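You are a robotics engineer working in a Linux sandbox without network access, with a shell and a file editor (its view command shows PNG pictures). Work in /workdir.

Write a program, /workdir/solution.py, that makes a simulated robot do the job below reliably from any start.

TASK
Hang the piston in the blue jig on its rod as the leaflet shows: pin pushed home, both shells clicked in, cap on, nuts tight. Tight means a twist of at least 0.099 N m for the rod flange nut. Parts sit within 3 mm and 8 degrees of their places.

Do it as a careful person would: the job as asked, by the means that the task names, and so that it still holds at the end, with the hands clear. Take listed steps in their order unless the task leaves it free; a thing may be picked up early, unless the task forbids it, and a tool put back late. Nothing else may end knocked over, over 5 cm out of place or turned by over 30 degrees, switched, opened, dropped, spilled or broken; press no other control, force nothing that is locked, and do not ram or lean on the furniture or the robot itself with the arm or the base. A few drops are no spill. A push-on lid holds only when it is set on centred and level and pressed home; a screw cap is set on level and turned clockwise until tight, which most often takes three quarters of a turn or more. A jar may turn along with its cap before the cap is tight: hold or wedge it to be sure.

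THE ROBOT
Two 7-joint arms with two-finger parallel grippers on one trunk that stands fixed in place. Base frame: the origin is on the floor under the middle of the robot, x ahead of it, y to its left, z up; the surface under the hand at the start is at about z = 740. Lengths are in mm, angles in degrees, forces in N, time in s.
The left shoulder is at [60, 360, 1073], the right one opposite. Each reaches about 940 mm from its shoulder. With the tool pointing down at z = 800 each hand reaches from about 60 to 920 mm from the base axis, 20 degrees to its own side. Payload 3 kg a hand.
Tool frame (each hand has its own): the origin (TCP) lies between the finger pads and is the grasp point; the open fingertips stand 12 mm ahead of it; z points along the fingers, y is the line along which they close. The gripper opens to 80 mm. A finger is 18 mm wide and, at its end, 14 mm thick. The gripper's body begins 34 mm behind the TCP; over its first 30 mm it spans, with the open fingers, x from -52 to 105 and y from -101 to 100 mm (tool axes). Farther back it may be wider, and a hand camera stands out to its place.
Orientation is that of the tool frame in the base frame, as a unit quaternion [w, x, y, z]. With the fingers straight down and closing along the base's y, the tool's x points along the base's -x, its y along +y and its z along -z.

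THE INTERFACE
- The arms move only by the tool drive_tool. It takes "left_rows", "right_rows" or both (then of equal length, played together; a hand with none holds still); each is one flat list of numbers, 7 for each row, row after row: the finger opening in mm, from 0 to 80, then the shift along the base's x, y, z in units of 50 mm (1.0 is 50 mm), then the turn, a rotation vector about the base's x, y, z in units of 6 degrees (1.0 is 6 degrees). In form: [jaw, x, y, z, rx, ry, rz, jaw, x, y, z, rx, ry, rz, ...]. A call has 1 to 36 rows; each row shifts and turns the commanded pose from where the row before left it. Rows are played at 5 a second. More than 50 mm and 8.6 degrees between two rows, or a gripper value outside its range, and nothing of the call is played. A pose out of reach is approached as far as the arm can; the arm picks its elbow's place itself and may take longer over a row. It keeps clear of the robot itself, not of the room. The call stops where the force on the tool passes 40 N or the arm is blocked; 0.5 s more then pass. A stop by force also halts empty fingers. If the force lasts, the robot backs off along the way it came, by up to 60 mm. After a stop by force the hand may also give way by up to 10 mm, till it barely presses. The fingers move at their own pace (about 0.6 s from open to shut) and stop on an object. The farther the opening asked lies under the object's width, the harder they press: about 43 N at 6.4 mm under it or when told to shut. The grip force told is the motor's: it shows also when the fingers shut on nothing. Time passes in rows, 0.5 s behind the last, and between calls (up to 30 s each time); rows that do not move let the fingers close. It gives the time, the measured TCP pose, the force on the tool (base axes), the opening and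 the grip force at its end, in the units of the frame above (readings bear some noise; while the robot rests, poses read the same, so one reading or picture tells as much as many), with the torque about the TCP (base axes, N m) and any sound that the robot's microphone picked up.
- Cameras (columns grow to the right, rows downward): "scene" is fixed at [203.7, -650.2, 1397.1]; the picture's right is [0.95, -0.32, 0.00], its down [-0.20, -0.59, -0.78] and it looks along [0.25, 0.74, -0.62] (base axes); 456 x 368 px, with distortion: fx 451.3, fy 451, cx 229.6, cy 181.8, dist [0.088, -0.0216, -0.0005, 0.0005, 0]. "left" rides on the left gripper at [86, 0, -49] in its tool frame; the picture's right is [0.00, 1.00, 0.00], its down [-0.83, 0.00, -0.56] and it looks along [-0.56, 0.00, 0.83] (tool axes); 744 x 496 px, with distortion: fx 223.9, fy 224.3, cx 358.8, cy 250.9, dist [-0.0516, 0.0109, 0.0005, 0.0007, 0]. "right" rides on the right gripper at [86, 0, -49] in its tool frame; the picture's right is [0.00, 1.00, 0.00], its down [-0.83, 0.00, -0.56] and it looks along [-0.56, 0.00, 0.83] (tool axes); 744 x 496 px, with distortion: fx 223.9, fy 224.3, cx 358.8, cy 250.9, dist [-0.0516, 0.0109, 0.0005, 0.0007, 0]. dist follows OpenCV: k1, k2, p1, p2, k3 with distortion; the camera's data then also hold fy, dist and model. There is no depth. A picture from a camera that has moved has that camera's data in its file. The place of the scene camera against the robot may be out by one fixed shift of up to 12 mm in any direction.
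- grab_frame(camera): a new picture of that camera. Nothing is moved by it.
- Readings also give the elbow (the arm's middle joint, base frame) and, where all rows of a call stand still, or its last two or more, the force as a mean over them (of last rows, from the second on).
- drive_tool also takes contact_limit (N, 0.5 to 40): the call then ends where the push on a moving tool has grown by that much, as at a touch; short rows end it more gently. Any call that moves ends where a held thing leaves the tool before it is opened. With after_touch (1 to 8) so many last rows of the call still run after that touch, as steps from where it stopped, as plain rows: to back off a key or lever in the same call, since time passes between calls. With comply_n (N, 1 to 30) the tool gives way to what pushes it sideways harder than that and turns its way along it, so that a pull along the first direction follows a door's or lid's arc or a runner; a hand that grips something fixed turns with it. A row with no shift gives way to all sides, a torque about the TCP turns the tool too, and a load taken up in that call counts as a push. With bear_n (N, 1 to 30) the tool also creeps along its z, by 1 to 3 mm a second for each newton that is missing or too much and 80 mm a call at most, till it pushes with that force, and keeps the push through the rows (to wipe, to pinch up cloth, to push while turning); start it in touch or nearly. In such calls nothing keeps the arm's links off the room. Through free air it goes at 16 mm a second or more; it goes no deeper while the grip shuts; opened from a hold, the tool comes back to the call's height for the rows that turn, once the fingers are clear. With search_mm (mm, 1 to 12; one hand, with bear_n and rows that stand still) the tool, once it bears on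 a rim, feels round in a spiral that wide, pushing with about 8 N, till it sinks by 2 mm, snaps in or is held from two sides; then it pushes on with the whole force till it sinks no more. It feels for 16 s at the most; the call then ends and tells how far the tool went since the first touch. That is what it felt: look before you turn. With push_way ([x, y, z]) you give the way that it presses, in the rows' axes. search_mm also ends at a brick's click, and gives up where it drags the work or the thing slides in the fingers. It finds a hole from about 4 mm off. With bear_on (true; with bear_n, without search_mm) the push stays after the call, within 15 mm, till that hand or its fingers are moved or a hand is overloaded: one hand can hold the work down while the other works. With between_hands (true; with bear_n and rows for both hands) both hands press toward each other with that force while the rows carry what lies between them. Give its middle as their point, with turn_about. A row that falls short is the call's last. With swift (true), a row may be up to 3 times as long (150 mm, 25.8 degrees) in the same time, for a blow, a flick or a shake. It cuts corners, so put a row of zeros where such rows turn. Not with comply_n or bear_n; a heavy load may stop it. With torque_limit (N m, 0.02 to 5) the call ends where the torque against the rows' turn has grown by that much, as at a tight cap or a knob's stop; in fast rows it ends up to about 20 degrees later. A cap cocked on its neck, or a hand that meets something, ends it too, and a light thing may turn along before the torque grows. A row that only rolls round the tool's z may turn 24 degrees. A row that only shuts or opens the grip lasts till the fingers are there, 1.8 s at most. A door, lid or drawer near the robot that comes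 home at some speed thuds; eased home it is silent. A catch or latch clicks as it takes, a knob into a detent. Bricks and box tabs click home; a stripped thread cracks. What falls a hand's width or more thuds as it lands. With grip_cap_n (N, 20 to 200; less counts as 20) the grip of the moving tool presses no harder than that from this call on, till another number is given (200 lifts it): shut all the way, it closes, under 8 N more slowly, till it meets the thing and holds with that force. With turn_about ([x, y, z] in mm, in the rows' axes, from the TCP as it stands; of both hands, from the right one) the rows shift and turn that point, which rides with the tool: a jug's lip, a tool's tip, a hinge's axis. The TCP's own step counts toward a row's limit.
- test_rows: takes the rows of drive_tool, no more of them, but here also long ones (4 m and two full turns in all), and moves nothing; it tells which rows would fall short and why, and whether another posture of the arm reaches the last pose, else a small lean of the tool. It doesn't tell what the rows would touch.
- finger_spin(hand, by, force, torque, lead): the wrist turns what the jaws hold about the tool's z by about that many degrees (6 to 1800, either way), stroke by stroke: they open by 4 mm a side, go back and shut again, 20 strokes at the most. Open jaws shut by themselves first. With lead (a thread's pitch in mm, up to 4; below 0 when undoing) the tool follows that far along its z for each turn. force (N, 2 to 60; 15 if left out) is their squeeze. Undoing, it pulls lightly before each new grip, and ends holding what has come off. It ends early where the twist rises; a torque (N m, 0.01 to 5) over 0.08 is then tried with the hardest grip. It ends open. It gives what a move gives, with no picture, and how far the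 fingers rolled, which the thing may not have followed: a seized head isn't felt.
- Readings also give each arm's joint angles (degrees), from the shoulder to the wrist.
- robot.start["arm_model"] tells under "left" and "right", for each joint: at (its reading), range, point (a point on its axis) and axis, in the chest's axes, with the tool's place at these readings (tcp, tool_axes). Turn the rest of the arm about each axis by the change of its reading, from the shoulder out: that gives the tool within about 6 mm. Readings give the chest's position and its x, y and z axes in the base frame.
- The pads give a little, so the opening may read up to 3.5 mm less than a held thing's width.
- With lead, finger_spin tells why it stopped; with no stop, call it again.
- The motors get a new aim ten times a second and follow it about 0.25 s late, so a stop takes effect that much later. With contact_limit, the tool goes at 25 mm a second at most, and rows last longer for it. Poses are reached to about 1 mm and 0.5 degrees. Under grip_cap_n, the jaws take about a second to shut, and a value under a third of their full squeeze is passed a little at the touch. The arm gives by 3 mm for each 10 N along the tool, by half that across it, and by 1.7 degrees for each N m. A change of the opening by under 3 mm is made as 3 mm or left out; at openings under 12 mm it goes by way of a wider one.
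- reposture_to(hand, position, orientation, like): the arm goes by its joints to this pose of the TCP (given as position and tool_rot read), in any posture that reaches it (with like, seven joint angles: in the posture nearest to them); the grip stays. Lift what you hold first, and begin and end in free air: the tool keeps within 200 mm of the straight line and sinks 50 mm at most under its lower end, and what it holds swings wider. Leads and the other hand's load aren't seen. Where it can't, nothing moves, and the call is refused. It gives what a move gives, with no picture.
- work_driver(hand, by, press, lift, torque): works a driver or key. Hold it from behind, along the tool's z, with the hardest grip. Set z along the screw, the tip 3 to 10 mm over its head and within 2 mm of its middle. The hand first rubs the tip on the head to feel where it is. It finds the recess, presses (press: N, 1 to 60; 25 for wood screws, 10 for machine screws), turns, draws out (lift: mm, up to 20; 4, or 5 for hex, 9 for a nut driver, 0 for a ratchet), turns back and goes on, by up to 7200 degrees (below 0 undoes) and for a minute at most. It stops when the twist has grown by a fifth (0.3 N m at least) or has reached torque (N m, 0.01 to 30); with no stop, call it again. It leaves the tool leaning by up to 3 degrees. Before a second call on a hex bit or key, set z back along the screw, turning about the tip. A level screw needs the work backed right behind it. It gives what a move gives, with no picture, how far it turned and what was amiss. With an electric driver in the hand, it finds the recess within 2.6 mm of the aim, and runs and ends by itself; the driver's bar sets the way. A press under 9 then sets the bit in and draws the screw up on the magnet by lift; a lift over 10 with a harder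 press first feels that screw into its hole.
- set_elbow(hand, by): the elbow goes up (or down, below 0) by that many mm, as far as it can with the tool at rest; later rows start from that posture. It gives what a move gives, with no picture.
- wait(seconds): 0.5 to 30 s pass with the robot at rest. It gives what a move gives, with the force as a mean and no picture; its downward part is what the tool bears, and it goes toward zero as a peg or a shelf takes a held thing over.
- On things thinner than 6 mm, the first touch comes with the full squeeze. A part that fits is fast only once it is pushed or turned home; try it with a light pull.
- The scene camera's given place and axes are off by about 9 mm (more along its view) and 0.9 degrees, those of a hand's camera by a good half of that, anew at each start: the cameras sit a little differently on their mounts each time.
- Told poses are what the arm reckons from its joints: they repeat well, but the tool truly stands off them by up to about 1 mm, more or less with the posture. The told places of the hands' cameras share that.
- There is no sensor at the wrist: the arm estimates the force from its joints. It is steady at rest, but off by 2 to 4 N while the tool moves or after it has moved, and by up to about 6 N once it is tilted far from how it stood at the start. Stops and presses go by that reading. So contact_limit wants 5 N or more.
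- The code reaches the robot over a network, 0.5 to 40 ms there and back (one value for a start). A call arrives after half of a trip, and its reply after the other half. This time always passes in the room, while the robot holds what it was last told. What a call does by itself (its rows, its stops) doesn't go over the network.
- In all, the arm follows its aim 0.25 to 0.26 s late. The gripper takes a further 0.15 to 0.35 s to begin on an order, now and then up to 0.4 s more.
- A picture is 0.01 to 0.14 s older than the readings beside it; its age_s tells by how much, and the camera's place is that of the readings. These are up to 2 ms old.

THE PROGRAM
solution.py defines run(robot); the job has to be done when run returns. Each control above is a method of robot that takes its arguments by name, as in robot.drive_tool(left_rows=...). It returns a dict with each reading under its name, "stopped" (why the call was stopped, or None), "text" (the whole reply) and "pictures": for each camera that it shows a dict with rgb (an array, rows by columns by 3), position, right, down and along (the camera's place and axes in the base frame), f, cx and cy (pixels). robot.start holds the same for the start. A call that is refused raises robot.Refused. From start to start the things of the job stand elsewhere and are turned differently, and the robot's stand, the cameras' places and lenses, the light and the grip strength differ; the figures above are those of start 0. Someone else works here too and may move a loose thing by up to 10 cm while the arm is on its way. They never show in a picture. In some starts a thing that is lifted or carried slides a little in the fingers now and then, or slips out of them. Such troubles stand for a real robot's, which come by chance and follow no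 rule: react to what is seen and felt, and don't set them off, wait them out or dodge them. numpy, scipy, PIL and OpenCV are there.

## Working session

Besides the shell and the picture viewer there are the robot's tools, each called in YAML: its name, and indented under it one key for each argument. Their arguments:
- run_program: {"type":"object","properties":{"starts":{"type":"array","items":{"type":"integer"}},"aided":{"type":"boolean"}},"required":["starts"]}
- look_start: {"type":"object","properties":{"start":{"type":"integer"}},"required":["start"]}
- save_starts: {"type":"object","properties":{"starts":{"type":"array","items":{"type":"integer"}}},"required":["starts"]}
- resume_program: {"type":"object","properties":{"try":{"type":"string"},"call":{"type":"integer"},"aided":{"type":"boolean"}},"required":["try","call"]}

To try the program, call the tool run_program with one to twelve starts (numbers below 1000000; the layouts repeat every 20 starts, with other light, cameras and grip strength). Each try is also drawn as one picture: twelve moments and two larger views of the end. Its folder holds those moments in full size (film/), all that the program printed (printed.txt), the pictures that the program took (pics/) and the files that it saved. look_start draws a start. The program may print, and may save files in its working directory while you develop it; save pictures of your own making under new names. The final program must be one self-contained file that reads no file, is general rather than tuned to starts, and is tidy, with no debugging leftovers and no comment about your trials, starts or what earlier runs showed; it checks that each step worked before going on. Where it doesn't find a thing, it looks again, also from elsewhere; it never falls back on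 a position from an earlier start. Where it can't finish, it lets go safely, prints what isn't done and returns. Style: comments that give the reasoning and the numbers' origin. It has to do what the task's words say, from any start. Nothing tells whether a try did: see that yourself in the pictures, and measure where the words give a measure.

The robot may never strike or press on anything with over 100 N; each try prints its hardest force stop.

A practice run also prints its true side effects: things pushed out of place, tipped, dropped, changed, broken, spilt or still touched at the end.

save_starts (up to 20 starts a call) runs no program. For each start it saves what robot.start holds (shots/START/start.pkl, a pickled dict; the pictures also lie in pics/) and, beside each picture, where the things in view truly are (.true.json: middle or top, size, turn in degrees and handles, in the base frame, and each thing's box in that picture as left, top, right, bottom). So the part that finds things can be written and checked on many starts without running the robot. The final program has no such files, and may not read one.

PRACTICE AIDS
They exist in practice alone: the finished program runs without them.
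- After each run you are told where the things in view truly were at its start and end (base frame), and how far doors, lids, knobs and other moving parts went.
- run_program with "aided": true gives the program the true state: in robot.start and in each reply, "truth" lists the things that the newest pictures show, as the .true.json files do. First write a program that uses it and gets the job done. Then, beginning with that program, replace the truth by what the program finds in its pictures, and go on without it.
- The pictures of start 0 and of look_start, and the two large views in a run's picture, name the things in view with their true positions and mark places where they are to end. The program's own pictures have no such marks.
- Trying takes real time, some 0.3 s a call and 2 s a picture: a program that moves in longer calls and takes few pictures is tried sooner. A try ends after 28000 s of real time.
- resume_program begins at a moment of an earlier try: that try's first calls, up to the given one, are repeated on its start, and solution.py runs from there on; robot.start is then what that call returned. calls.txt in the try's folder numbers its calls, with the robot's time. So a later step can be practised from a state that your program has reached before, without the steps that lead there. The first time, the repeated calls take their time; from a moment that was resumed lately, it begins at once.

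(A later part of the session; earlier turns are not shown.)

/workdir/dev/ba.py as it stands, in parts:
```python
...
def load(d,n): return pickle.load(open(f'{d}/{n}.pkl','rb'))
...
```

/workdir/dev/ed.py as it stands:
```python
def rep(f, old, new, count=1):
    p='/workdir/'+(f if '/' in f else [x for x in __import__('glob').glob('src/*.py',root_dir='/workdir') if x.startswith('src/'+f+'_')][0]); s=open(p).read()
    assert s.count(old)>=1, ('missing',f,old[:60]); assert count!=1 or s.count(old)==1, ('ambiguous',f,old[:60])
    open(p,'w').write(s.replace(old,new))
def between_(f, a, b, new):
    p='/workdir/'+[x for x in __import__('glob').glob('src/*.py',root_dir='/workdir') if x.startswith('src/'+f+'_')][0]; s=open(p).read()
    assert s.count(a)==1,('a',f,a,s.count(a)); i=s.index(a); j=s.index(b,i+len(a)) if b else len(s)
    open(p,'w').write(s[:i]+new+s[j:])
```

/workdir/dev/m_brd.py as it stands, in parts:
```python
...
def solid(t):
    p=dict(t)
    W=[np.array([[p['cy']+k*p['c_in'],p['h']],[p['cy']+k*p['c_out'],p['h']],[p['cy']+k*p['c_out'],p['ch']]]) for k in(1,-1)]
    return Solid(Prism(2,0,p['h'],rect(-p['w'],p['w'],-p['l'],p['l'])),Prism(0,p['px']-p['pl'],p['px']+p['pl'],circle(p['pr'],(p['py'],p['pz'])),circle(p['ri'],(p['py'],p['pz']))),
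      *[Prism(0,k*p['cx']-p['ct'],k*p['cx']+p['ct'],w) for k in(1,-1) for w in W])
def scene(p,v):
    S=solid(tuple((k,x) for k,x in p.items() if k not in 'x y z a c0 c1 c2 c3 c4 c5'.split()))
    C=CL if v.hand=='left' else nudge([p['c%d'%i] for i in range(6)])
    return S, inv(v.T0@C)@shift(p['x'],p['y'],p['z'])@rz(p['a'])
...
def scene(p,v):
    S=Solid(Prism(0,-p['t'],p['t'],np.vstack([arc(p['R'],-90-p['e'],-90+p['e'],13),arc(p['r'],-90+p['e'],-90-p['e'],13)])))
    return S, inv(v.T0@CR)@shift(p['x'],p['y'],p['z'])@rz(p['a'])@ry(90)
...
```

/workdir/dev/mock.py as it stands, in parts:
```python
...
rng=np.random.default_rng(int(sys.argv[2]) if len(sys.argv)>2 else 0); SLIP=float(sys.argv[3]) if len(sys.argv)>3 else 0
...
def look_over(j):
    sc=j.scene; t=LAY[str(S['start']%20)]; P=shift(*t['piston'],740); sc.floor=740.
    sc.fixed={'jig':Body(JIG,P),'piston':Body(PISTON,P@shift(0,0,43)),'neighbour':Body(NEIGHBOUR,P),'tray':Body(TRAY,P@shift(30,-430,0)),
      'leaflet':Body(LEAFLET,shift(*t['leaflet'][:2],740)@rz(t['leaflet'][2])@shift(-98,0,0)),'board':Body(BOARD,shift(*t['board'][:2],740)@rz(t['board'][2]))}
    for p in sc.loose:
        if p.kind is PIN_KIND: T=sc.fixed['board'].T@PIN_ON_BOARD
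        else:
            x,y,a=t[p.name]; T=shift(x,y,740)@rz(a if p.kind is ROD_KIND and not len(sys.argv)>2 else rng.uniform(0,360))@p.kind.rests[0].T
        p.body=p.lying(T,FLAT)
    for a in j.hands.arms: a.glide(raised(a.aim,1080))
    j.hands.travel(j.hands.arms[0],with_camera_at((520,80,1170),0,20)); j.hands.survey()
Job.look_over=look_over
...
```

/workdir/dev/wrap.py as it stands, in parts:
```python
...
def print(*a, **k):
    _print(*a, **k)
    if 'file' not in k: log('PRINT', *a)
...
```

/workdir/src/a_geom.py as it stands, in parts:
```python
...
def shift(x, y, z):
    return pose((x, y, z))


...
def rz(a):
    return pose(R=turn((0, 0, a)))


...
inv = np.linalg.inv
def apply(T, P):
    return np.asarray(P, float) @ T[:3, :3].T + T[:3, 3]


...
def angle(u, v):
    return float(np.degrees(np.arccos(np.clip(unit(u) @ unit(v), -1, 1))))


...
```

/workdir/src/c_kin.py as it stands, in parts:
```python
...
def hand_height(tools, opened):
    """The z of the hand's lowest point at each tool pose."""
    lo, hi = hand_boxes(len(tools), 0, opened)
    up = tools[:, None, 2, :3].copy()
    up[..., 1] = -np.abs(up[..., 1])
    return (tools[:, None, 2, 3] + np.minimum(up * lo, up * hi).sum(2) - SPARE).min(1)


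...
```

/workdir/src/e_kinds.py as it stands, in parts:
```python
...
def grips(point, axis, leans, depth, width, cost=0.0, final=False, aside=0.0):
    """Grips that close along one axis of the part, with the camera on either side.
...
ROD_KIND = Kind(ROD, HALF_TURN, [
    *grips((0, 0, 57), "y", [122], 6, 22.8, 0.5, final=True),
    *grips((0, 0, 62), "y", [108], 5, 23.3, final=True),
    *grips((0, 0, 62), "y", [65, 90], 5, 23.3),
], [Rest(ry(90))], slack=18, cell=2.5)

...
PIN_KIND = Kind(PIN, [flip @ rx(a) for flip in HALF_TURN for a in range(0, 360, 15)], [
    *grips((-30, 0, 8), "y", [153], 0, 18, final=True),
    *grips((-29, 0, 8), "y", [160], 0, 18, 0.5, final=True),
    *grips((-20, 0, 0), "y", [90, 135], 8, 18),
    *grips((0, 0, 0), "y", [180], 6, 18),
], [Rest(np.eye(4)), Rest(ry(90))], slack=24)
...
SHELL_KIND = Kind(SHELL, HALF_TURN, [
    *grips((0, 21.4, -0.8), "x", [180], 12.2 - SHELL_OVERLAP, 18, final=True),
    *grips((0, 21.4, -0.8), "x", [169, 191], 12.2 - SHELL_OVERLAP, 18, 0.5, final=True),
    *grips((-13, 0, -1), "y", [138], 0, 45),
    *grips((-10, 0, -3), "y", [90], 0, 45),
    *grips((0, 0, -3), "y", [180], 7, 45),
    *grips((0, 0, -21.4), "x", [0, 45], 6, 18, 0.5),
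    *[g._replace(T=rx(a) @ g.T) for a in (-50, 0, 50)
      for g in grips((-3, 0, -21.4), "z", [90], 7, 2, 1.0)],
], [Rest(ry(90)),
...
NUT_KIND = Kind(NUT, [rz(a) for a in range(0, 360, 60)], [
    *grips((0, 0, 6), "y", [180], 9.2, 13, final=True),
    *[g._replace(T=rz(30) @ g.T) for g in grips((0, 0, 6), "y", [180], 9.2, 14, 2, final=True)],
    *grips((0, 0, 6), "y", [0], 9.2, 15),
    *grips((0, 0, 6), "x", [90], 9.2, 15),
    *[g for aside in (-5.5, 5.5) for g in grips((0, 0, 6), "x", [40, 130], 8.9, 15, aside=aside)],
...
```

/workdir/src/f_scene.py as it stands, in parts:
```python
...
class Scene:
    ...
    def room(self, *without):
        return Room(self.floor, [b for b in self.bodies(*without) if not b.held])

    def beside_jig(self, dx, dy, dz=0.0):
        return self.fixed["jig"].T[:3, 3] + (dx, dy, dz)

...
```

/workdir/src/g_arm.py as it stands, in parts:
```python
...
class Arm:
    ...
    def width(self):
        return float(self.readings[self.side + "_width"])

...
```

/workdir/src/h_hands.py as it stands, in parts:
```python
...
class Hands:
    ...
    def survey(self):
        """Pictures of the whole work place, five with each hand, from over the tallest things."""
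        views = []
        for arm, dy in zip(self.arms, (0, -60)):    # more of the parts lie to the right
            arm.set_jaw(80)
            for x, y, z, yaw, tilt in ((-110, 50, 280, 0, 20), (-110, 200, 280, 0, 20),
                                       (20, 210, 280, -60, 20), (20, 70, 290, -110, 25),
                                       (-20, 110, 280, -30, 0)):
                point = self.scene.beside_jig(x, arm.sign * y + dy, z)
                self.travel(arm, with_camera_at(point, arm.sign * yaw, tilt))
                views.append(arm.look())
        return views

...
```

```bash
cd /workdir && cat dev/common.py; python3 -c "
import json
L=json.load(open('dev/layouts.json'))
import numpy as np
for k,t in L.items():
    p=np.array(t['piston'])
    print(k,t['piston'],{n[:6]:(np.array(v[:2])-p).tolist()+[v[2]] for n,v in t.items() if n!='piston'})
"
```

```text
import sys,pickle,glob,json,time,os
G={}
def build(*extra):
    fs=sorted(glob.glob('/workdir/src/*.py'))
    return ''.join(open(f).read() for f in fs)
for f in sorted(glob.glob('/workdir/src/*.py')): exec(compile(open(f).read(),f,'exec'),globals())
np.set_printoptions(suppress=True,precision=2,linewidth=170)
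def newmount(): return Body(None,np.eye(4),[6,6,6,.7,.7,.7])
def loadview(d,n,mounts):
    p=pickle.load(open(f'{d}/{n}.pkl','rb')); h=p['hand']; q=p['poses'][h+'_tool_rot']
    v=View(p,pose(p['poses'][h+'_position'],Rotation.from_quat([*q[1:],q[0]]).as_matrix()),p['poses'][h+'_width'],mounts[h]); v.n=n; v.raw=p['rgb']; return v
def truth(s):
    T={}
    for c in ['scene','right','left']:
        for t in json.load(open(f'/workdir/shots/{s%20}/pics/000_{c}.true.json'))['things']: T.setdefault((t['name'],tuple(t['centre'])),t)
    return list(T.values())
def draw(items,cols=3,size=(500,400),out='/workdir/dev/v.png',gain=1.3,maxs=7):
    # items: (view, bodies[, title])
    ims=[]
    for it in items:
        v,bs=it[:2]
        uvs=[edge_points(b,v,list(bs)+list(it[3] if len(it)>3 else []),2.0)[1] for b in bs]
        uv=np.vstack([u for u in uvs]+[np.zeros((0,2))])
        if len(uv)==0: uv=np.array([[0,0],v.size])
        c=(uv.max(0)+uv.min(0))/2; s=min(maxs,(np.array(size)/((uv.max(0)-uv.min(0))*1.15+10)).min())
        M=np.array([[-s,0,size[0]/2+s*c[0]],[0,-s,size[1]/2+s*c[1]]])
        im=cv2.warpAffine(np.clip(v.rgb[:,:,::-1]*gain,0,255).astype(np.uint8),M,size,flags=cv2.INTER_CUBIC)
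        for u,col in zip(uvs,[(0,255,0),(0,0,255),(255,255,0),(255,0,255),(0,255,255)]*5):
            for q in u@M[:,:2].T+M[:,2]: cv2.rectangle(im,(int(round(q[0])),int(round(q[1]))),(int(round(q[0]))+(s>3),int(round(q[1]))+(s>3)),col,-1)
        cv2.putText(im,str(it[2]) if len(it)>2 else str(getattr(v,'n','')),(4,14),0,0.5,(0,255,255)); ims.append(im)
    while len(ims)%cols: ims.append(ims[0]*0)
    cv2.imwrite(out,np.vstack([np.hstack(ims[i:i+cols]) for i in range(0,len(ims),cols)]))
def rundir(r): return sorted(glob.glob(f'/workdir/runs/{r}*'))[0]
_M={}
def rview(r,n,mounts=None):
    d=rundir(r); p=pickle.load(open(f'{d}/v{n:03d}.pkl','rb'))
    pic=dict(p['pic']); pic['rgb']=cv2.imread(f'{d}/v{n:03d}.jpg')[:,:,::-1]
    if mounts is None: m=newmount(); m.T=p['mount'].copy()
    else: m=mounts[p['side']]
    v=View(pic,p['tool'],p['opening'],m); v.n=n; v.side=p['side']; v.truth=p['truth']; v.logged=p['mount']; return v
def unpack(t):
    name,T,held,prisms,lines,prior,frame,pivot=t
    b=Body(Solid(*[Prism(a,lo,hi,*loops,drawn=dr,floor=fl) for a,lo,hi,loops,dr,fl in prisms],lines=lines),T,prior,frame,pivot,held); b.name=name; return b
def rsnap(r,pat):
    f=sorted(glob.glob(f'{rundir(r)}/s{pat}*.pkl'))[0]; d=pickle.load(open(f,'rb'))
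    return [rview(r,n) for n in d['views']],[unpack(t) for t in d['bodies']],[unpack(t) for t in d['others']]
0 [500.0, 0.0] {'leafle': [298.0, 22.0, 8.0], 'board': [110.0, -153.0, 354.0], 'rod': [-94.0, 174.0, -149.0], 'cap': [93.0, 78.0, -42.0], 'copper': [70.0, -300.0, 143.0], 'silver': [-158.0, 44.0, 119.0], 'first ': [-174.0, -141.0, 0], 'second': [-47.0, -159.0, 0]}
1 [650.0, 50.0] {'leafle': [260.0, 0.0, 0], 'board': [2.0, -174.0, 355.0], 'rod': [27.0, 171.0, -164.0], 'cap': [-133.0, -92.0, -2.0], 'copper': [-124.0, -191.0, 108.0], 'silver': [-177.0, -247.0, 134.0], 'first ': [-197.0, 61.0, 0], 'second': [135.0, -168.0, 0]}
2 [450.0, 50.0] {'leafle': [254.0, -4.0, 1.0], 'board': [-31.0, -177.0, 7.0], 'rod': [-70.0, 107.0, -94.0], 'cap': [73.0, 119.0, -108.0], 'copper': [-148.0, 18.0, -92.0], 'silver': [109.0, -144.0, -49.0], 'first ': [-131.0, -234.0, 0], 'second': [-114.0, -194.0, 0]}
3 [550.0, -50.0] {'leafle': [257.0, -49.0, -7.0], 'board': [-62.0, -183.0, 1.0], 'rod': [-66.0, 132.0, 173.0], 'cap': [141.0, 234.0, 141.0], 'copper': [-170.0, -180.0, 49.0], 'silver': [-101.0, -16.0, 43.0], 'first ': [16.0, -96.0, 0], 'second': [70.0, -47.0, 0]}
4 [750.0, 0.0] {'leafle': [260.0, 0.0, 0], 'board': [54.0, -211.0, 10.0], 'rod': [-15.0, 182.0, 177.0], 'cap': [-151.0, 55.0, 35.0], 'copper': [44.0, -93.0, -74.0], 'silver': [-137.0, -184.0, 157.0], 'first ': [-31.0, -115.0, 0], 'second': [-144.0, -129.0, 0]}
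5 [550.0, 50.0] {'leafle': [297.0, -32.0, 4.0], 'board': [-40.0, -143.0, 357.0], 'rod': [-69.0, 133.0, -163.0], 'cap': [80.0, 191.0, -7.0], 'copper': [29.0, -317.0, 9.0], 'silver': [-195.0, -113.0, 59.0], 'first ': [116.0, -62.0, 0], 'second': [64.0, 21.0, 0]}
6 [600.0, 100.0] {'leafle': [248.0, 66.0, 10.0], 'board': [31.0, -211.0, 19.0], 'rod': [-33.0, 146.0, -160.0], 'cap': [-126.0, 236.0, 99.0], 'copper': [-167.0, -102.0, 155.0], 'silver': [-3.0, -255.0, -143.0], 'first ': [-86.0, -30.0, 0], 'second': [-208.0, -237.0, 0]}
7 [500.0, 0.0] {'leafle': [284.0, -10.0, 5.0], 'board': [88.0, -205.0, 10.0], 'rod': [-72.0, 124.0, -173.0], 'cap': [104.0, 34.0, -76.0], 'copper': [17.0, -89.0, 87.0], 'silver': [-69.0, -161.0, -68.0], 'first ': [-199.0, -154.0, 0], 'second': [-55.0, -118.0, 0]}
8 [650.0, 0.0] {'leafle': [260.0, 0.0, 0], 'board': [40.0, -210.0, 356.0], 'rod': [-32.0, 209.0, -164.0], 'cap': [-97.0, 25.0, 88.0], 'copper': [-108.0, -203.0, 170.0], 'silver': [-123.0, -39.0, 115.0], 'first ': [89.0, 40.0, 0], 'second': [-151.0, -189.0, 0]}
9 [600.0, 0.0] {'leafle': [260.0, 0.0, 0], 'board': [15.0, -162.0, 357.0], 'rod': [-2.0, 123.0, 166.0], 'cap': [-99.0, -24.0, 2.0], 'copper': [97.0, -161.0, 159.0], 'silver': [-154.0, -138.0, 51.0], 'first ': [-145.0, -1.0, 0], 'second': [-219.0, -27.0, 0]}
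10 [700.0, 50.0] {'leafle': [260.0, 0.0, 0], 'board': [-37.0, -160.0, 11.0], 'rod': [26.0, 125.0, -159.0], 'cap': [-179.0, 227.0, 1.0], 'copper': [-149.0, -42.0, 130.0], 'silver': [79.0, -127.0, 17.0], 'first ': [-134.0, 129.0, 0], 'second': [-27.0, -313.0, 0]}
11 [650.0, 0.0] {'leafle': [320.0, 19.0, -1.0], 'board': [-52.0, -192.0, 355.0], 'rod': [-133.0, 167.0, -164.0], 'cap': [-109.0, -53.0, -170.0], 'copper': [168.0, -7.0, -165.0], 'silver': [46.0, -149.0, -61.0], 'first ': [-180.0, -279.0, 0], 'second': [-156.0, 54.0, 0]}
12 [600.0, -100.0] {'leafle': [225.0, 54.0, -7.0], 'board': [-69.0, -207.0, 359.0], 'rod': [-135.0, 139.0, -172.0], 'cap': [-66.0, 241.0, -3.0], 'copper': [-112.0, -273.0, -148.0], 'silver': [13.0, -77.0, 99.0], 'first ': [139.0, -275.0, 0], 'second': [-178.0, 10.0, 0]}
13 [600.0, 0.0] {'leafle': [260.0, 0.0, 0], 'board': [-28.0, -159.0, 7.0], 'rod': [-99.0, 130.0, 180.0], 'cap': [66.0, 239.0, 19.0], 'copper': [67.0, -201.0, -72.0], 'silver': [65.0, -270.0, 148.0], 'first ': [91.0, -89.0, 0], 'second': [-154.0, -26.0, 0]}
14 [500.0, 0.0] {'leafle': [263.0, 74.0, -2.0], 'board': [-60.0, -189.0, 9.0], 'rod': [1.0, 200.0, -154.0], 'cap': [85.0, 95.0, 100.0], 'copper': [-148.0, -26.0, 176.0], 'silver': [95.0, -18.0, -6.0], 'first ': [68.0, -124.0, 0], 'second': [0.0, -73.0, 0]}
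15 [700.0, 50.0] {'leafle': [260.0, 0.0, 0], 'board': [74.0, -180.0, 6.0], 'rod': [48.0, 194.0, 163.0], 'cap': [-168.0, 176.0, -26.0], 'copper': [-85.0, -160.0, 105.0], 'silver': [-189.0, -117.0, -18.0], 'first ': [-61.0, 82.0, 0], 'second': [-80.0, -302.0, 0]}
16 [500.0, -100.0] {'leafle': [277.0, 6.0, 15.0], 'board': [16.0, -166.0, 347.0], 'rod': [-92.0, 192.0, -170.0], 'cap': [86.0, 76.0, -10.0], 'copper': [-145.0, -58.0, -141.0], 'silver': [-144.0, 95.0, 133.0], 'first ': [-219.0, -120.0, 0], 'second': [-118.0, 5.0, 0]}
17 [650.0, 50.0] {'leafle': [262.0, 2.0, 0.0], 'board': [74.0, -183.0, 328.0], 'rod': [-112.0, 144.0, -176.0], 'cap': [94.0, 141.0, 156.0], 'copper': [119.0, -47.0, -23.0], 'silver': [-58.0, -125.0, -18.0], 'first ': [-180.0, -11.0, 0], 'second': [-34.0, 75.0, 0]}
18 [650.0, 50.0] {'leafle': [266.0, -42.0, -4.0], 'board': [51.0, -207.0, 358.0], 'rod': [-67.0, 148.0, -167.0], 'cap': [98.0, 187.0, 24.0], 'copper': [-120.0, 8.0, 98.0], 'silver': [110.0, 77.0, 101.0], 'first ': [-104.0, -47.0, 0], 'second': [-118.0, -92.0, 0]}
19 [650.0, -50.0] {'leafle': [260.0, 0.0, 0], 'board': [43.0, -151.0, 336.0], 'rod': [-121.0, 117.0, -178.0], 'cap': [55.0, 196.0, -143.0], 'copper': [6.0, -323.0, -134.0], 'silver': [-177.0, -141.0, -154.0], 'first ': [-29.0, 246.0, 0], 'second': [-72.0, -8.0, 0]}
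```

```bash
cd /workdir && OMP_NUM_THREADS=1 V=1 python3 dev/mock.py "[3]" 1 2>&1 | cut -c1-400 | head -70
```

```text
 best rod [-66. 132.  11.] right 0 13.7 [492, 83, 756] t32 y-176
 best rod [-66. 132.  11.] right 0 13.7 [492, 83, 756] t32 y-176
 best rod [-66. 132.  11.] right 0 12.2 [492, 83, 756] t32 y-176
PICK rod right grip 0 cost 12.2 [492, 83, 756] t32 y-176
CHOSE fit the rod right 1 cost 2.8 [555, -50, 843] t58 y180 [  11.   63.   22.   62.    6.  110. -150.]
 best pin [ -63. -143.   17.] left 96 17.3 [458, -194, 765] t20 y1
 best pin [ -63. -143.   17.] left 96 17.3 [458, -194, 765] t20 y1
 best pin [ -63. -143.   17.] left 96 15.4 [458, -194, 765] t20 y1
PICK pin left grip 2 cost 15.4 [458, -194, 765] t20 y1
CHOSE fit the pin left 2 cost 2.9 [500, -54, 790] t36 y-10 [ 79.  45. -30. 106. -17.  46.  62.]
CHOSE push the pin left 1 cost 3.8 [504, -70, 790] t27 y-0 [ 87.  45. -37. 122.  17.   6.  45.]
 best copper shell [-170. -180.    9.] left 18 34.6 [385, -223, 759] t0 y-128
 best copper shell [-170. -180.    9.] left 18 34.6 [385, -223, 759] t0 y-128
 best copper shell [-170. -180.    9.] left 18 33.1 [385, -223, 759] t0 y-128
PICK copper shell left grip 9 cost 33.1 [385, -223, 759] t0 y-128
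 best copper shell [-170. -170.    9.] right 12 25.1 [375, -211, 762] t48 y120
 best copper shell [-170. -170.    9.] right 12 25.1 [375, -211, 762] t48 y120
 best copper shell [-170. -170.    9.] right 12 23.2 [375, -211, 762] t48 y120
PICK copper shell right grip 6 cost 23.2 [375, -211, 762] t48 y120
 best copper shell [-170. -170.   11.] right 3 14.3 [404, -216, 764] t11 y-170
 best copper shell [-170. -170.   11.] right 3 14.3 [404, -216, 764] t11 y-170
 best copper shell [-170. -170.   11.] right 3 12.8 [404, -216, 764] t11 y-170
PICK copper shell right grip 1 cost 12.8 [404, -216, 764] t11 y-170
CHOSE fit the copper shell right 0 cost 4.0 [550, -71, 908] t0 y90 [ 15.  17.  15. 123.  -7.  41. -55.]
CHOSE press the copper shell right 2 cost 2.8 [552, -50, 899] t45 y-0 [17. 44. 12. 80. 11. 97. 26.]
 best silver shell [-101.  -16.    9.] right 16 35.7 [457, -69, 759] t0 y-18
 best silver shell [-101.  -16.    9.] right 16 35.7 [457, -69, 759] t0 y-18
 best silver shell [-101.  -16.    9.] right 16 34.2 [457, -69, 759] t0 y-18
PICK silver shell right grip 8 cost 34.2 [457, -69, 759] t0 y-18
 best silver shell [-170.  -10.    9.] right 12 24.5 [375, -51, 762] t48 y120
 best silver shell [-170.  -10.    9.] right 12 24.5 [375, -51, 762] t48 y120
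 best silver shell [-170.  -10.    9.] right 12 23.0 [375, -51, 762] t48 y120
PICK silver shell right grip 6 cost 23.0 [375, -51, 762] t48 y120
 best silver shell [-170.  -10.   11.] left 2 14.6 [395, -69, 772] t11 y150
 best silver shell [-170.  -10.   11.] left 2 14.6 [395, -69, 772] t11 y150
 best silver shell [-170.  -10.   11.] left 2 12.7 [395, -69, 772] t11 y150
PICK silver shell left grip 1 cost 12.7 [395, -69, 772] t11 y150
CHOSE fit the silver shell left 0 cost 4.0 [698, 204, 781] t0 y-108 [  1.  44.  13. 101. -15.  37. -85.]
CHOSE press the silver shell left 1 cost 1.7 [691, 184, 766] t0 y-108 [ -2.  47.  19. 100. -23.  37. -78.]
 best cap [141. 234.  14.] left 69 21.2 [701, 214, 760] t24 y-108
 best cap [141. 234.  14.] left 69 21.2 [701, 214, 760] t24 y-108
 best cap [141. 234.  14.] left 69 19.7 [701, 214, 760] t24 y-108
PICK cap left grip 34 cost 19.7 [701, 214, 760] t24 y-108
 best cap [ 50. 210.  38.] left 34 12.3 [600, 155, 811] t42 y-90
 best cap [ 50. 210.  38.] left 34 12.3 [600, 155, 811] t42 y-90
 best cap [ 50. 210.  38.] left 34 10.8 [600, 155, 811] t42 y-90
PICK cap left grip 17 cost 10.8 [600, 155, 811] t42 y-90
CHOSE fit the cap left 0 cost 2.2 [550, -17, 914] t48 y-90 [  26.   21.    6.  121.   79.   38. -124.]
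 best first nut [ 16. -96.   6.] None
  height [3. 3. 3. 3. 3. 3. 3. 3. 3. 3. 3. 3.] clear [-4.5 -4.5 -4.5 -4.5 -4.5 -4.5 -4.5 -4.5 -4.5 -4.5 -4.5 -4.5] strain [array([0.6, 0.1, 0.1, 0.1, 0.1, 0.4, 0.1, 0.1, 0.4, 0.6, 0.1, 0.1]), array([0.2, 0.1, 0.3, 0.2, 0.2, 0.2, 0.2, 0.2, 0.2, 0.2, 0.1, 0.3])] after [12.91 12.91 12.91 12.91 12.91 12.91 12.91 12.91 12.91 12.91 12.91 12.91]
 best first nut [ 16. -96.   6.] None
  height [3. 3. 3. 3. 3. 3. 3. 3. 3. 3. 3. 3.] clear [-4.5 -4.5 -4.5 -4.5 -4.5 -4.5 -4.5 -4.5 -4.5 -4.5 -4.5 -4.5] strain [array([0.6, 0.1, 0.1, 0.1, 0.1, 0.4, 0.1, 0.1, 0.4, 0.6, 0.1, 0.1]), array([0.2, 0.1, 0.3, 0.2, 0.2, 0.2, 0.2, 0.2, 0.2, 0.2, 0.1, 0.3])] after [12.91 12.91 12.91 12.91 12.91 12.91 12.91 12.91 12.91 12.91 12.91 12.91]
Setback: there is no room to grip the first nut
 best first nut [ 16. -96.   6.] None
  height [3. 3. 3. 3. 3. 3. 3. 3. 3. 3. 3. 3.] clear [-4.5 -4.5 -4.5 -4.5 -4.5 -4.5 -4.5 -4.5 -4.5 -4.5 -4.5 -4.5] strain [array([0.6, 0.1, 0.1, 0.1, 0.1, 0.4, 0.1, 0.1, 0.4, 0.6, 0.1, 0.1]), array([0.2, 0.1, 0.3, 0.2, 0.2, 0.2, 0.2, 0.2, 0.2, 0.2, 0.1, 0.3])] after [12.91 12.91 12.91 12.91 12.91 12.91 12.91 12.91 12.91 12.91 12.91 12.91]
 best first nut [ 16. -96.   6.] None
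  height [3. 3. 3. 3. 3. 3. 3. 3. 3. 3. 3. 3.] clear [-4.5 -4.5 -4.5 -4.5 -4.5 -4.5 -4.5 -4.5 -4.5 -4.5 -4.5 -4.5] strain [array([0.6, 0.1, 0.1, 0.1, 0.1, 0.4, 0.1, 0.1, 0.4, 0.6, 0.1, 0.1]), array([0.2, 0.1, 0.3, 0.2, 0.2, 0.2, 0.2, 0.2, 0.2, 0.2, 0.1, 0.3])] after [12.91 12.91 12.91 12.91 12.91 12.91 12.91 12.91 12.91 12.91 12.91 12.91]
Setback: there is no room to grip the first nut
 best first nut [ 16. -96.   6.] None
  height [3. 3. 3. 3. 3. 3. 3. 3. 3. 3. 3. 3.] clear [-4.5 -4.5 -4.5 -4.5 -4.5 -4.5 -4.5 -4.5 -4.5 -4.5 -4.5 -4.5] strain [array([0.6, 0.1, 0.1, 0.1, 0.1, 0.4, 0.1, 0.1, 0.4, 0.6, 0.1, 0.1]), array([0.2, 0.1, 0.3, 0.2, 0.2, 0.2, 0.2, 0.2, 0.2, 0.2, 0.1, 0.3])] after [12.91 12.91 12.91 12.91 12.91 12.91 12.91 12.91 12.91 12.91 12.91 12.91]
 best first nut [ 16. -96.   6.] None
  height [3. 3. 3. 3. 3. 3. 3. 3. 3. 3. 3. 3.] clear [-4.5 -4.5 -4.5 -4.5 -4.5 -4.5 -4.5 -4.5 -4.5 -4.5 -4.5 -4.5] strain [array([0.6, 0.1, 0.1, 0.1, 0.1, 0.4, 0.1, 0.1, 0.4, 0.6, 0.1, 0.1]), array([0.2, 0.1, 0.3, 0.2, 0.2, 0.2, 0.2, 0.2, 0.2, 0.2, 0.1, 0.3])] after [12.91 12.91 12.91 12.91 12.91 12.91 12.91 12.91 12.91 12.91 12.91 12.91]
Setback: there is no room to grip the first nut
 best first nut [ 16. -96.   6.] None
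  height [3. 3. 3. 3. 3. 3. 3. 3. 3. 3. 3. 3.] clear [-4.5 -4.5 -4.5 -4.5 -4.5 -4.5 -4.5 -4.5 -4.5 -4.5 -4.5 -4.5] strain [array([0.6, 0.1, 0.1, 0.1, 0.1, 0.4, 0.1, 0.1, 0.4, 0.6, 0.1, 0.1]), array([0.2, 0.1, 0.3, 0.2, 0.2, 0.2, 0.2, 0.2, 0.2, 0.2, 0.1, 0.3])] after [12.91 12.91 12.91 12.91 12.91 12.91 12.91 12.91 12.91 12.91 12.91 12.91]
 best first nut [ 16. -96.   6.] None
  height [3. 3. 3. 3. 3. 3. 3. 3. 3. 3. 3. 3.] clear [-4.5 -4.5 -4.5 -4.5 -4.5 -4.5 -4.5 -4.5 -4.5 -4.5 -4.5 -4.5] strain [array([0.6, 0.1, 0.1, 0.1, 0.1, 0.4, 0.1, 0.1, 0.4, 0.6, 0.1, 0.1]), array([0.2, 0.1, 0.3, 0.2, 0.2, 0.2, 0.2, 0.2, 0.2, 0.2, 0.1, 0.3])] after [12.91 12.91 12.91 12.91 12.91 12.91 12.91 12.91 12.91 12.91 12.91 12.91]
Setback: there is no room to grip the first nut
 best first nut [ 16. -96.   6.] None
  height [3. 3. 3. 3. 3. 3. 3. 3. 3. 3. 3. 3.] clear [-4.5 -4.5 -4.5 -4.5 -4.5 -4.5 -4.5 -4.5 -4.5 -4.5 -4.5 -4.5] strain [array([0.6, 0.1, 0.1, 0.1, 0.1, 0.4, 0.1, 0.1, 0.4, 0.6, 0.1, 0.1]), array([0.2, 0.1, 0.3, 0.2, 0.2, 0.2, 0.2, 0.2, 0.2, 0.2, 0.1, 0.3])] after [12.91 12.91 12.91 12.91 12.91 12.91 12.91 12.91 12.91 12.91 12.91 12.91]
```

```bash
cd /workdir && python3 - <<'E'
exec(open('/workdir/dev/ed.py').read())
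rep('e',"""    *grips((0, 0, 6), "y", [0], 9.2, 15),
""","""    *[g for axis, (lean, aside) in product("yx", ((145, 6.4), (160, 5), (200, -5), (215, -6.4)))
      for g in grips((0, 0, 6.5), axis, [lean], 8.4, 13.5, 1 + (axis == "x"), aside=aside)],
    *grips((0, 0, 6), "y", [0], 9.2, 15),
""")
rep('e',"""    *grips((-10, 0, -3), "y", [90], 0, 45),
""","""    *grips((-10, 0, -3), "y", [90], 0, 45),
    *grips((-12, 0, -2), "y", [55, 70, 115], 0, 45, 0.5),
""")
rep('e',"""      for g in grips((-3, 0, -21.4), "z", [90], 7, 2, 1.0)],""","""      for g in grips((-3, 0, -21.4), "z", [60, 90, 120], 7, 2, 1.0)],""")
rep('e',"""    *grips((0, 0, 62), "y", [65, 90], 5, 23.3),
""","""    *grips((0, 0, 62), "y", [50, 65, 90], 5, 23.3),
    *grips((0, 0, 0), "y", [55, 90, 125], 5, 27, 3),
""")
rep('dev/mock.py',"""x,y,a=t[p.name]; T=shift(x,y,740)@rz(a if p.kind is ROD_KIND and not len(sys.argv)>2 else rng.uniform(0,360))@p.kind.rests[0].T""",
"""x,y,a=t[p.name]
            for k in range(60):
                T=shift(x,y,740+8*(k>30))@rz((a+rng.normal(0,8)) if p.kind is ROD_KIND else rng.uniform(0,360))@p.kind.rests[0].T
                if sc.room().tree.query(apply(T,p.solid.skin))[0].min()>4: break""")
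rep('h',"""                point = self.scene.beside_jig(x, arm.sign * y + dy, z)
""","""                point = self.scene.beside_jig(x, arm.sign * y + dy, z)
                point[0] = min(point[0], 690)       # farther out the arm cannot rise from there
""")
E
cat > /tmp/t.py <<'E'
exec(open('/workdir/dev/common.py').read())
k=NUT_KIND
T=k.rests[0].T
g=k.grips[::6]
for i,G in enumerate(g):
    W=T@G
    print(i,k.width[i*6],k.cost[i*6],'tilt %.0f'%angle(W[:3,2],(0,0,-1)),'h %.1f'%hand_height(W[None],30)[0],'nut in tool',apply(inv(G),(0,0,6.5)).round(1),k.takes[:,i*6])
E
python3 /tmp/t.py
```

```text
0 13.0 0.0 tilt 0 h 3.0 nut in tool [-0.   0.   8.7] [ True False False]
1 13.0 0.0 tilt 0 h 3.0 nut in tool [0.  0.  8.7] [ True False False]
2 14.0 2.0 tilt 0 h 3.0 nut in tool [-0.   0.   8.7] [ True False False]
3 14.0 2.0 tilt 0 h 3.0 nut in tool [ 0.  -0.   8.7] [ True False False]
4 13.5 1.0 tilt 35 h -27.5 nut in tool [-6.4  0.   8.4] [False False False]
5 13.5 1.0 tilt 35 h -5.4 nut in tool [6.4 0.  8.4] [False False False]
6 13.5 1.0 tilt 20 h -1.9 nut in tool [-5.   0.   8.4] [False False False]
7 13.5 1.0 tilt 20 h -1.9 nut in tool [5.  0.  8.4] [False False False]
8 13.5 1.0 tilt 20 h -1.9 nut in tool [5.  0.  8.4] [False False False]
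9 13.5 1.0 tilt 20 h -1.9 nut in tool [-5.  -0.   8.4] [False False False]
10 13.5 1.0 tilt 35 h -5.4 nut in tool [6.4 0.  8.4] [False False False]
11 13.5 1.0 tilt 35 h -27.5 nut in tool [-6.4 -0.   8.4] [False False False]
12 13.5 2.0 tilt 35 h -27.5 nut in tool [-6.4  0.   8.4] [False False False]
13 13.5 2.0 tilt 35 h -5.4 nut in tool [6.4 0.  8.4] [False False False]
14 13.5 2.0 tilt 20 h -1.9 nut in tool [-5.   0.   8.4] [False False False]
15 13.5 2.0 tilt 20 h -1.9 nut in tool [5.  0.  8.4] [False False False]
16 13.5 2.0 tilt 20 h -1.9 nut in tool [5.  0.  8.4] [False False False]
17 13.5 2.0 tilt 20 h -1.9 nut in tool [-5.  -0.   8.4] [False False False]
18 13.5 2.0 tilt 35 h -5.4 nut in tool [6.4 0.  8.4] [False False False]
19 13.5 2.0 tilt 35 h -27.5 nut in tool [-6.4 -0.   8.4] [False False False]
20 15.0 0.0 tilt 180 h -107.7 nut in tool [0.  0.  9.7] [False False  True]
21 15.0 0.0 tilt 180 h -107.7 nut in tool [0.  0.  9.7] [False False  True]
22 15.0 0.0 tilt 90 h -105.5 nut in tool [-0.5  0.   9.2] [False False False]
23 15.0 0.0 tilt 90 h -50.5 nut in tool [0.5 0.  9.2] [False False False]
24 15.0 0.0 tilt 140 h -124.2 nut in tool [ 5.2 -0.   9.3] [False False False]
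25 15.0 0.0 tilt 140 h -96.5 nut in tool [-5.2 -0.   9.3] [False False False]
26 15.0 0.0 tilt 50 h -48.0 nut in tool [5.1 0.  8.6] [False False False]
27 15.0 0.0 tilt 50 h -1.4 nut in tool [-5.1 -0.   8.6] [False False False]
28 15.0 0.0 tilt 140 h -131.3 nut in tool [-5.8  0.   9.3] [False False  True]
29 15.0 0.0 tilt 140 h -103.6 nut in tool [5.8 0.  9.3] [False False False]
30 15.0 0.0 tilt 50 h -56.5 nut in tool [-5.9  0.   8.6] [False False False]
31 15.0 0.0 tilt 50 h -9.8 nut in tool [5.9 0.  8.6] [False False False]
```

```bash
cd /workdir && python3 - <<'E'
exec(open('/workdir/dev/ed.py').read())
rep('e',"((145, 6.4), (160, 5), (200, -5), (215, -6.4))","((145, -6.4), (160, -5), (200, 5), (215, 6.4))")
E
cat > /tmp/t.py <<'E'
exec(open('/workdir/dev/common.py').read())
for name,k in dict(nut=NUT_KIND,shell=SHELL_KIND,rod=ROD_KIND,pin=PIN_KIND).items():
    n=len(k.twins); print(name)
    for i in range(len(k.grips)//n):
        s=slice(i*n,i*n+n)
        out=[]
        for r,rest in enumerate(k.rests):
            W=rest.T@k.grips[s]; h=hand_height(W,k.width[s]+k.slack); j=h.argmax()
            out.append('t%3.0f h%4.1f'%(angle(W[j,:3,2],(0,0,-1)),h[j]) if h[j]>=.8 else '          ')
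        print(' ',i,k.width[i*n],k.cost[i*n],'F'*int(k.final[i*n]),' | '.join(out),k.leaves[:,i*n])
E
python3 /tmp/t.py
```

```text
nut
  0 13.0 0.0 F t  0 h 3.0 |            |            [ 0. inf inf]
  1 13.0 0.0 F t  0 h 3.0 |            |            [ 0. inf inf]
  2 14.0 2.0 F t  0 h 3.0 |            |            [ 0. inf inf]
  3 14.0 2.0 F t  0 h 3.0 |            |            [ 0. inf inf]
  4 13.5 1.0             |            |            [ 1. inf inf]
  5 13.5 1.0  t 35 h 1.9 |            |            [ 0. inf inf]
  6 13.5 1.0  t 20 h 1.6 |            |            [ 0. inf inf]
  7 13.5 1.0  t 20 h 1.6 |            |            [ 0. inf inf]
  8 13.5 1.0  t 20 h 1.6 |            |            [ 0. inf inf]
  9 13.5 1.0  t 20 h 1.6 |            |            [ 0. inf inf]
  10 13.5 1.0  t 35 h 1.9 |            |            [ 0. inf inf]
  11 13.5 1.0             |            |            [ 1. inf inf]
  12 13.5 2.0             |            |            [ 1.  1. inf]
  13 13.5 2.0  t 35 h 1.9 |            |            [ 0. inf inf]
  14 13.5 2.0  t 20 h 1.6 |            |            [ 0. inf inf]
  15 13.5 2.0  t 20 h 1.6 |            |            [ 0. inf inf]
  16 13.5 2.0  t 20 h 1.6 |            |            [ 0. inf inf]
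  17 13.5 2.0  t 20 h 1.6 |            |            [ 0. inf inf]
  18 13.5 2.0  t 35 h 1.9 |            |            [ 0. inf inf]
  19 13.5 2.0             |            |            [ 1.  1. inf]
  20 15.0 0.0             |            | t  0 h 3.0 [inf inf  0.]
  21 15.0 0.0             |            | t  0 h 3.0 [inf inf  0.]
  22 15.0 0.0             | t  0 h 4.6 |            [inf  0. inf]
  23 15.0 0.0             | t  0 h 4.6 |            [inf  0. inf]
  24 15.0 0.0             |            |            [inf  1. inf]
  25 15.0 0.0             |            |            [inf  1. inf]
  26 15.0 0.0             |            |            [ 1.  1. inf]
  27 15.0 0.0             |            |            [ 1.  1. inf]
  28 15.0 0.0             |            | t 40 h 1.2 [inf  1.  0.]
  29 15.0 0.0             |            |            [inf  1. inf]
  30 15.0 0.0             | t 40 h 2.8 |            [ 1.  0. inf]
  31 15.0 0.0             |            |            [ 1.  1. inf]
shell
  0 18 0.0 F            | t 11 h18.5 |            [inf  0. inf]
  1 18 0.0 F            | t 11 h18.5 |            [inf  0. inf]
  2 18 0.5 F            | t 22 h17.2 |            [inf  0. inf]
  3 18 0.5 F            | t 22 h17.2 |            [inf  0. inf]
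  4 18 0.5 F            | t  0 h20.2 |            [inf  0. inf]
  5 18 0.5 F            | t  0 h20.2 |            [inf  0. inf]
  6 45 0.0  t 48 h 7.0 |            |            [0.  0.5 inf]
  7 45 0.0             |            |            [inf 0.5 inf]
  8 45 0.0  t  0 h 6.8 |            |            [ 0. inf inf]
  9 45 0.0  t  0 h 6.8 |            |            [ 0. inf inf]
  10 45 0.5             |            |            [inf inf inf]
  11 45 0.5  t 35 h 5.8 |            |            [ 0. inf inf]
  12 45 0.5  t 20 h 6.5 |            |            [ 0. inf inf]
  13 45 0.5  t 20 h 6.5 |            |            [ 0. inf inf]
  14 45 0.5  t 25 h 6.1 |            |            [ 0. inf inf]
  15 45 0.5  t 25 h 3.0 |            |            [0.  0.5 inf]
  16 45 0.0             | t 11 h 6.0 |            [inf  0. inf]
  17 45 0.0             | t 11 h 6.0 |            [inf  0. inf]
  18 18 0.5             |            | t  0 h14.5 [inf inf  0.]
  19 18 0.5             |            | t  0 h14.5 [inf inf  0.]
  20 18 0.5             |            | t 45 h 9.9 [inf  3.  0.]
  21 18 0.5             |            |            [inf  3. inf]
  22 2 1.0             |            |            [inf inf inf]
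  23 2 1.0  t 30 h 3.0 |            |            [ 0. inf inf]
  24 2 1.0  t  0 h 6.8 |            |            [ 0. inf inf]
  25 2 1.0  t  0 h 6.8 |            |            [ 0. inf inf]
  26 2 1.0  t 30 h 3.0 |            |            [ 0. inf inf]
  27 2 1.0             |            |            [inf inf inf]
  28 2 1.0             |            |            [inf inf inf]
  29 2 1.0  t 30 h 3.0 |            |            [ 0. inf inf]
  30 2 1.0  t  0 h 6.8 |            |            [ 0. inf inf]
  31 2 1.0  t  0 h 6.8 |            |            [ 0. inf inf]
  32 2 1.0  t 30 h 3.0 |            |            [ 0. inf inf]
  33 2 1.0             |            |            [inf inf inf]
  34 2 1.0             |            |            [inf inf inf]
  35 2 1.0  t 30 h 3.0 |            |            [ 0. inf inf]
  36 2 1.0  t  0 h 6.8 |            |            [ 0. inf inf]
  37 2 1.0  t  0 h 6.8 |            |            [ 0. inf inf]
  38 2 1.0  t 30 h 3.0 |            |            [ 0. inf inf]
  39 2 1.0             |            |            [inf inf inf]
rod
  0 22.8 0.5 F t 32 h 1.0 [0.]
  1 23.3 0.0 F t 18 h 1.4 [0.]
  2 23.3 0.0 F t 18 h 1.4 [0.]
  3 23.3 0.0             [inf]
  4 23.3 0.0  t  0 h 3.8 [0.]
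  5 23.3 0.0  t  0 h 3.8 [0.]
  6 27.0 3.0             [inf]
  7 27.0 3.0             [inf]
  8 27.0 3.0  t  0 h 3.8 [0.]
  9 27.0 3.0  t  0 h 3.8 [0.]
pin
  0 18 0.0 F            | t 63 h25.9 [inf  0.]
  1 18 0.0 F t 27 h 1.9 |            [ 0. inf]
  2 18 0.5 F t 20 h 2.4 | t 70 h17.7 [0. 0.]
  3 18 0.5 F t 20 h 2.4 |            [ 0. inf]
  4 18 0.0             | t  0 h43.5 [inf  0.]
  5 18 0.0             | t  0 h43.5 [inf  0.]
  6 18 0.0             | t 45 h38.4 [inf  0.]
  7 18 0.0             |            [inf inf]
  8 18 0.0  t  0 h 2.7 |            [ 0. inf]
  9 18 0.0  t  0 h 2.7 |            [ 0. inf]
```

```bash
cd /workdir && python3 - <<'E'
exec(open('/workdir/dev/ed.py').read())
rep('e',"""    *grips((0, 0, 62), "y", [50, 65, 90], 5, 23.3),
    *grips((0, 0, 0), "y", [55, 90, 125], 5, 27, 3),
""","""    *grips((0, 0, 62), "y", [55, 90], 7, 23.3),
    *grips((0, 0, 0), "y", [55, 90, 125], 7, 27, 3),
""")
E
export OMP_NUM_THREADS=1; (python3 dev/mock.py "range(0,10)" 1 > /tmp/m0.txt 2>&1 &) ; python3 dev/mock.py "range(10,20)" 1 > /tmp/m1.txt 2>&1; sleep 20; cat /tmp/m0.txt /tmp/m1.txt | cut -c1-330
```

```text
0 calls 295 17s rr pr cr cr cr sr sr sr cl cl fl sl worst 1.4 | 
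1 calls 306 14s rl rl pr cr cr cr sr sr cr cr fr sr worst 1.4 | 
2 calls 328 22s rr rr pl cl cr cr cr sr sr sr cl cl fl sl worst 2.3 | 1x Setback: the left arm fell short
      SHORT left [369, 70, 890] t27 y-0 [ 56.  14.   9. 139. 116. -28. -58.]
      SHORT left [369, 70, 890] t27 y-0 [ 52.  14.  12. 139. 115. -28. -57.]
      HOPFAIL left [366, 64, 885] t26 y-0 [ 52.  14.  12. 139. 115. -28. -57.] -> [301, 52, 808] t35 y-94 [ 28.  23.  30. 135. -35.  61.  -7.]
3 calls 325 29s rr pl cr cr sr sr sl cl cl fr fr worst 1.5 | 6x Setback: there is no room to grip the second nut | 1x Not done: tighten the second nut; turn the piston square again
4 calls 291 18s rl pr cr cr cr sr sr cr cl fr sl worst 1.1 | 
5 calls 315 18s rr pr pr cr cr sr sl cl cl fl fl sl sl worst 1.4 | 
6 calls 282 15s rl rr pr cl cl sl sl cl cl fl sl worst 0.9 | 
7 calls 164 11s rr rr pr pr worst 1.5 | 6x Setback: there is no room to grip the copper shell | 1x Not done: click the copper shell into the rod; click the silver shell 
8 calls 201 9s rr pr cr cr cr worst 1.3 | 6x Setback: there is no room to grip the cap | 1x Not done: click the silver shell into the cap; put the cap on; tighten
9 calls 68 4s  worst 0.1 | 6x Setback: there is no room to grip the rod | 1x Not done: stand the rod in the piston; push the pin home; click the co
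10 calls 299 20s rl rl pl cr cr sr sr sl cl cl fl sr worst 1.6 | 
11 calls 124 9s rr pr worst 1.3 | 6x Setback: there is no room to grip the copper shell | 1x Not done: click the copper shell into the rod; click the silver shell 
12 calls 186 12s rr pr cr cr worst 1.2 | 6x Setback: there is no room to grip the silver shell | 1x Not done: click the silver shell into the cap; put the cap on; tighten
13 calls 316 23s rr pl cr cr cr sr sr sl cl cl fr fr sr worst 2.0 | 
      HOPFAIL left [651, 234, 824] t66 y30 [ -3.  74.   8.  44.  27. 119.  34.] -> [559, 219, 818] t90 y125 [  58.   40.  -30.  147. -157.   85.   18.]
14 calls 370 25s rr pl pr cr cr cr cr sr sr sr cr cr fr worst 1.6 | 1x Setback: the left arm fell short | 6x Setback: there is no room to grip the second nut | 1x Not done: tighten the second nut; turn the piston square again
      SHORT left [400, 2, 791] t31 y8 [ 53.  31.   6. 146.  38. -28.  22.]
      SHORT left [400, 2, 791] t31 y8 [ 53.  31.   5. 146.  37. -28.  23.]
15 calls 277 12s rl pr pr cr cr sr sr cr cl fl sr worst 1.1 | 
16 calls 203 12s rr pr cl cl cl worst 1.8 | 6x Setback: there is no room to grip the cap | 1x Not done: click the silver shell into the cap; put the cap on; tighten
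17 calls 149 10s rr pr pr worst 1.3 | 6x Setback: there is no room to grip the copper shell | 1x Not done: click the copper shell into the rod; click the silver shell 
18 calls 284 12s rr pr cr cr sl sl sl cl cl fl sl worst 1.3 | 
19 calls 288 16s rr pr pr cr cr sl sl cl cl fl worst 1.6 | 6x Setback: there is no room to grip the second nut | 1x Not done: tighten the second nut; turn the piston square again
```

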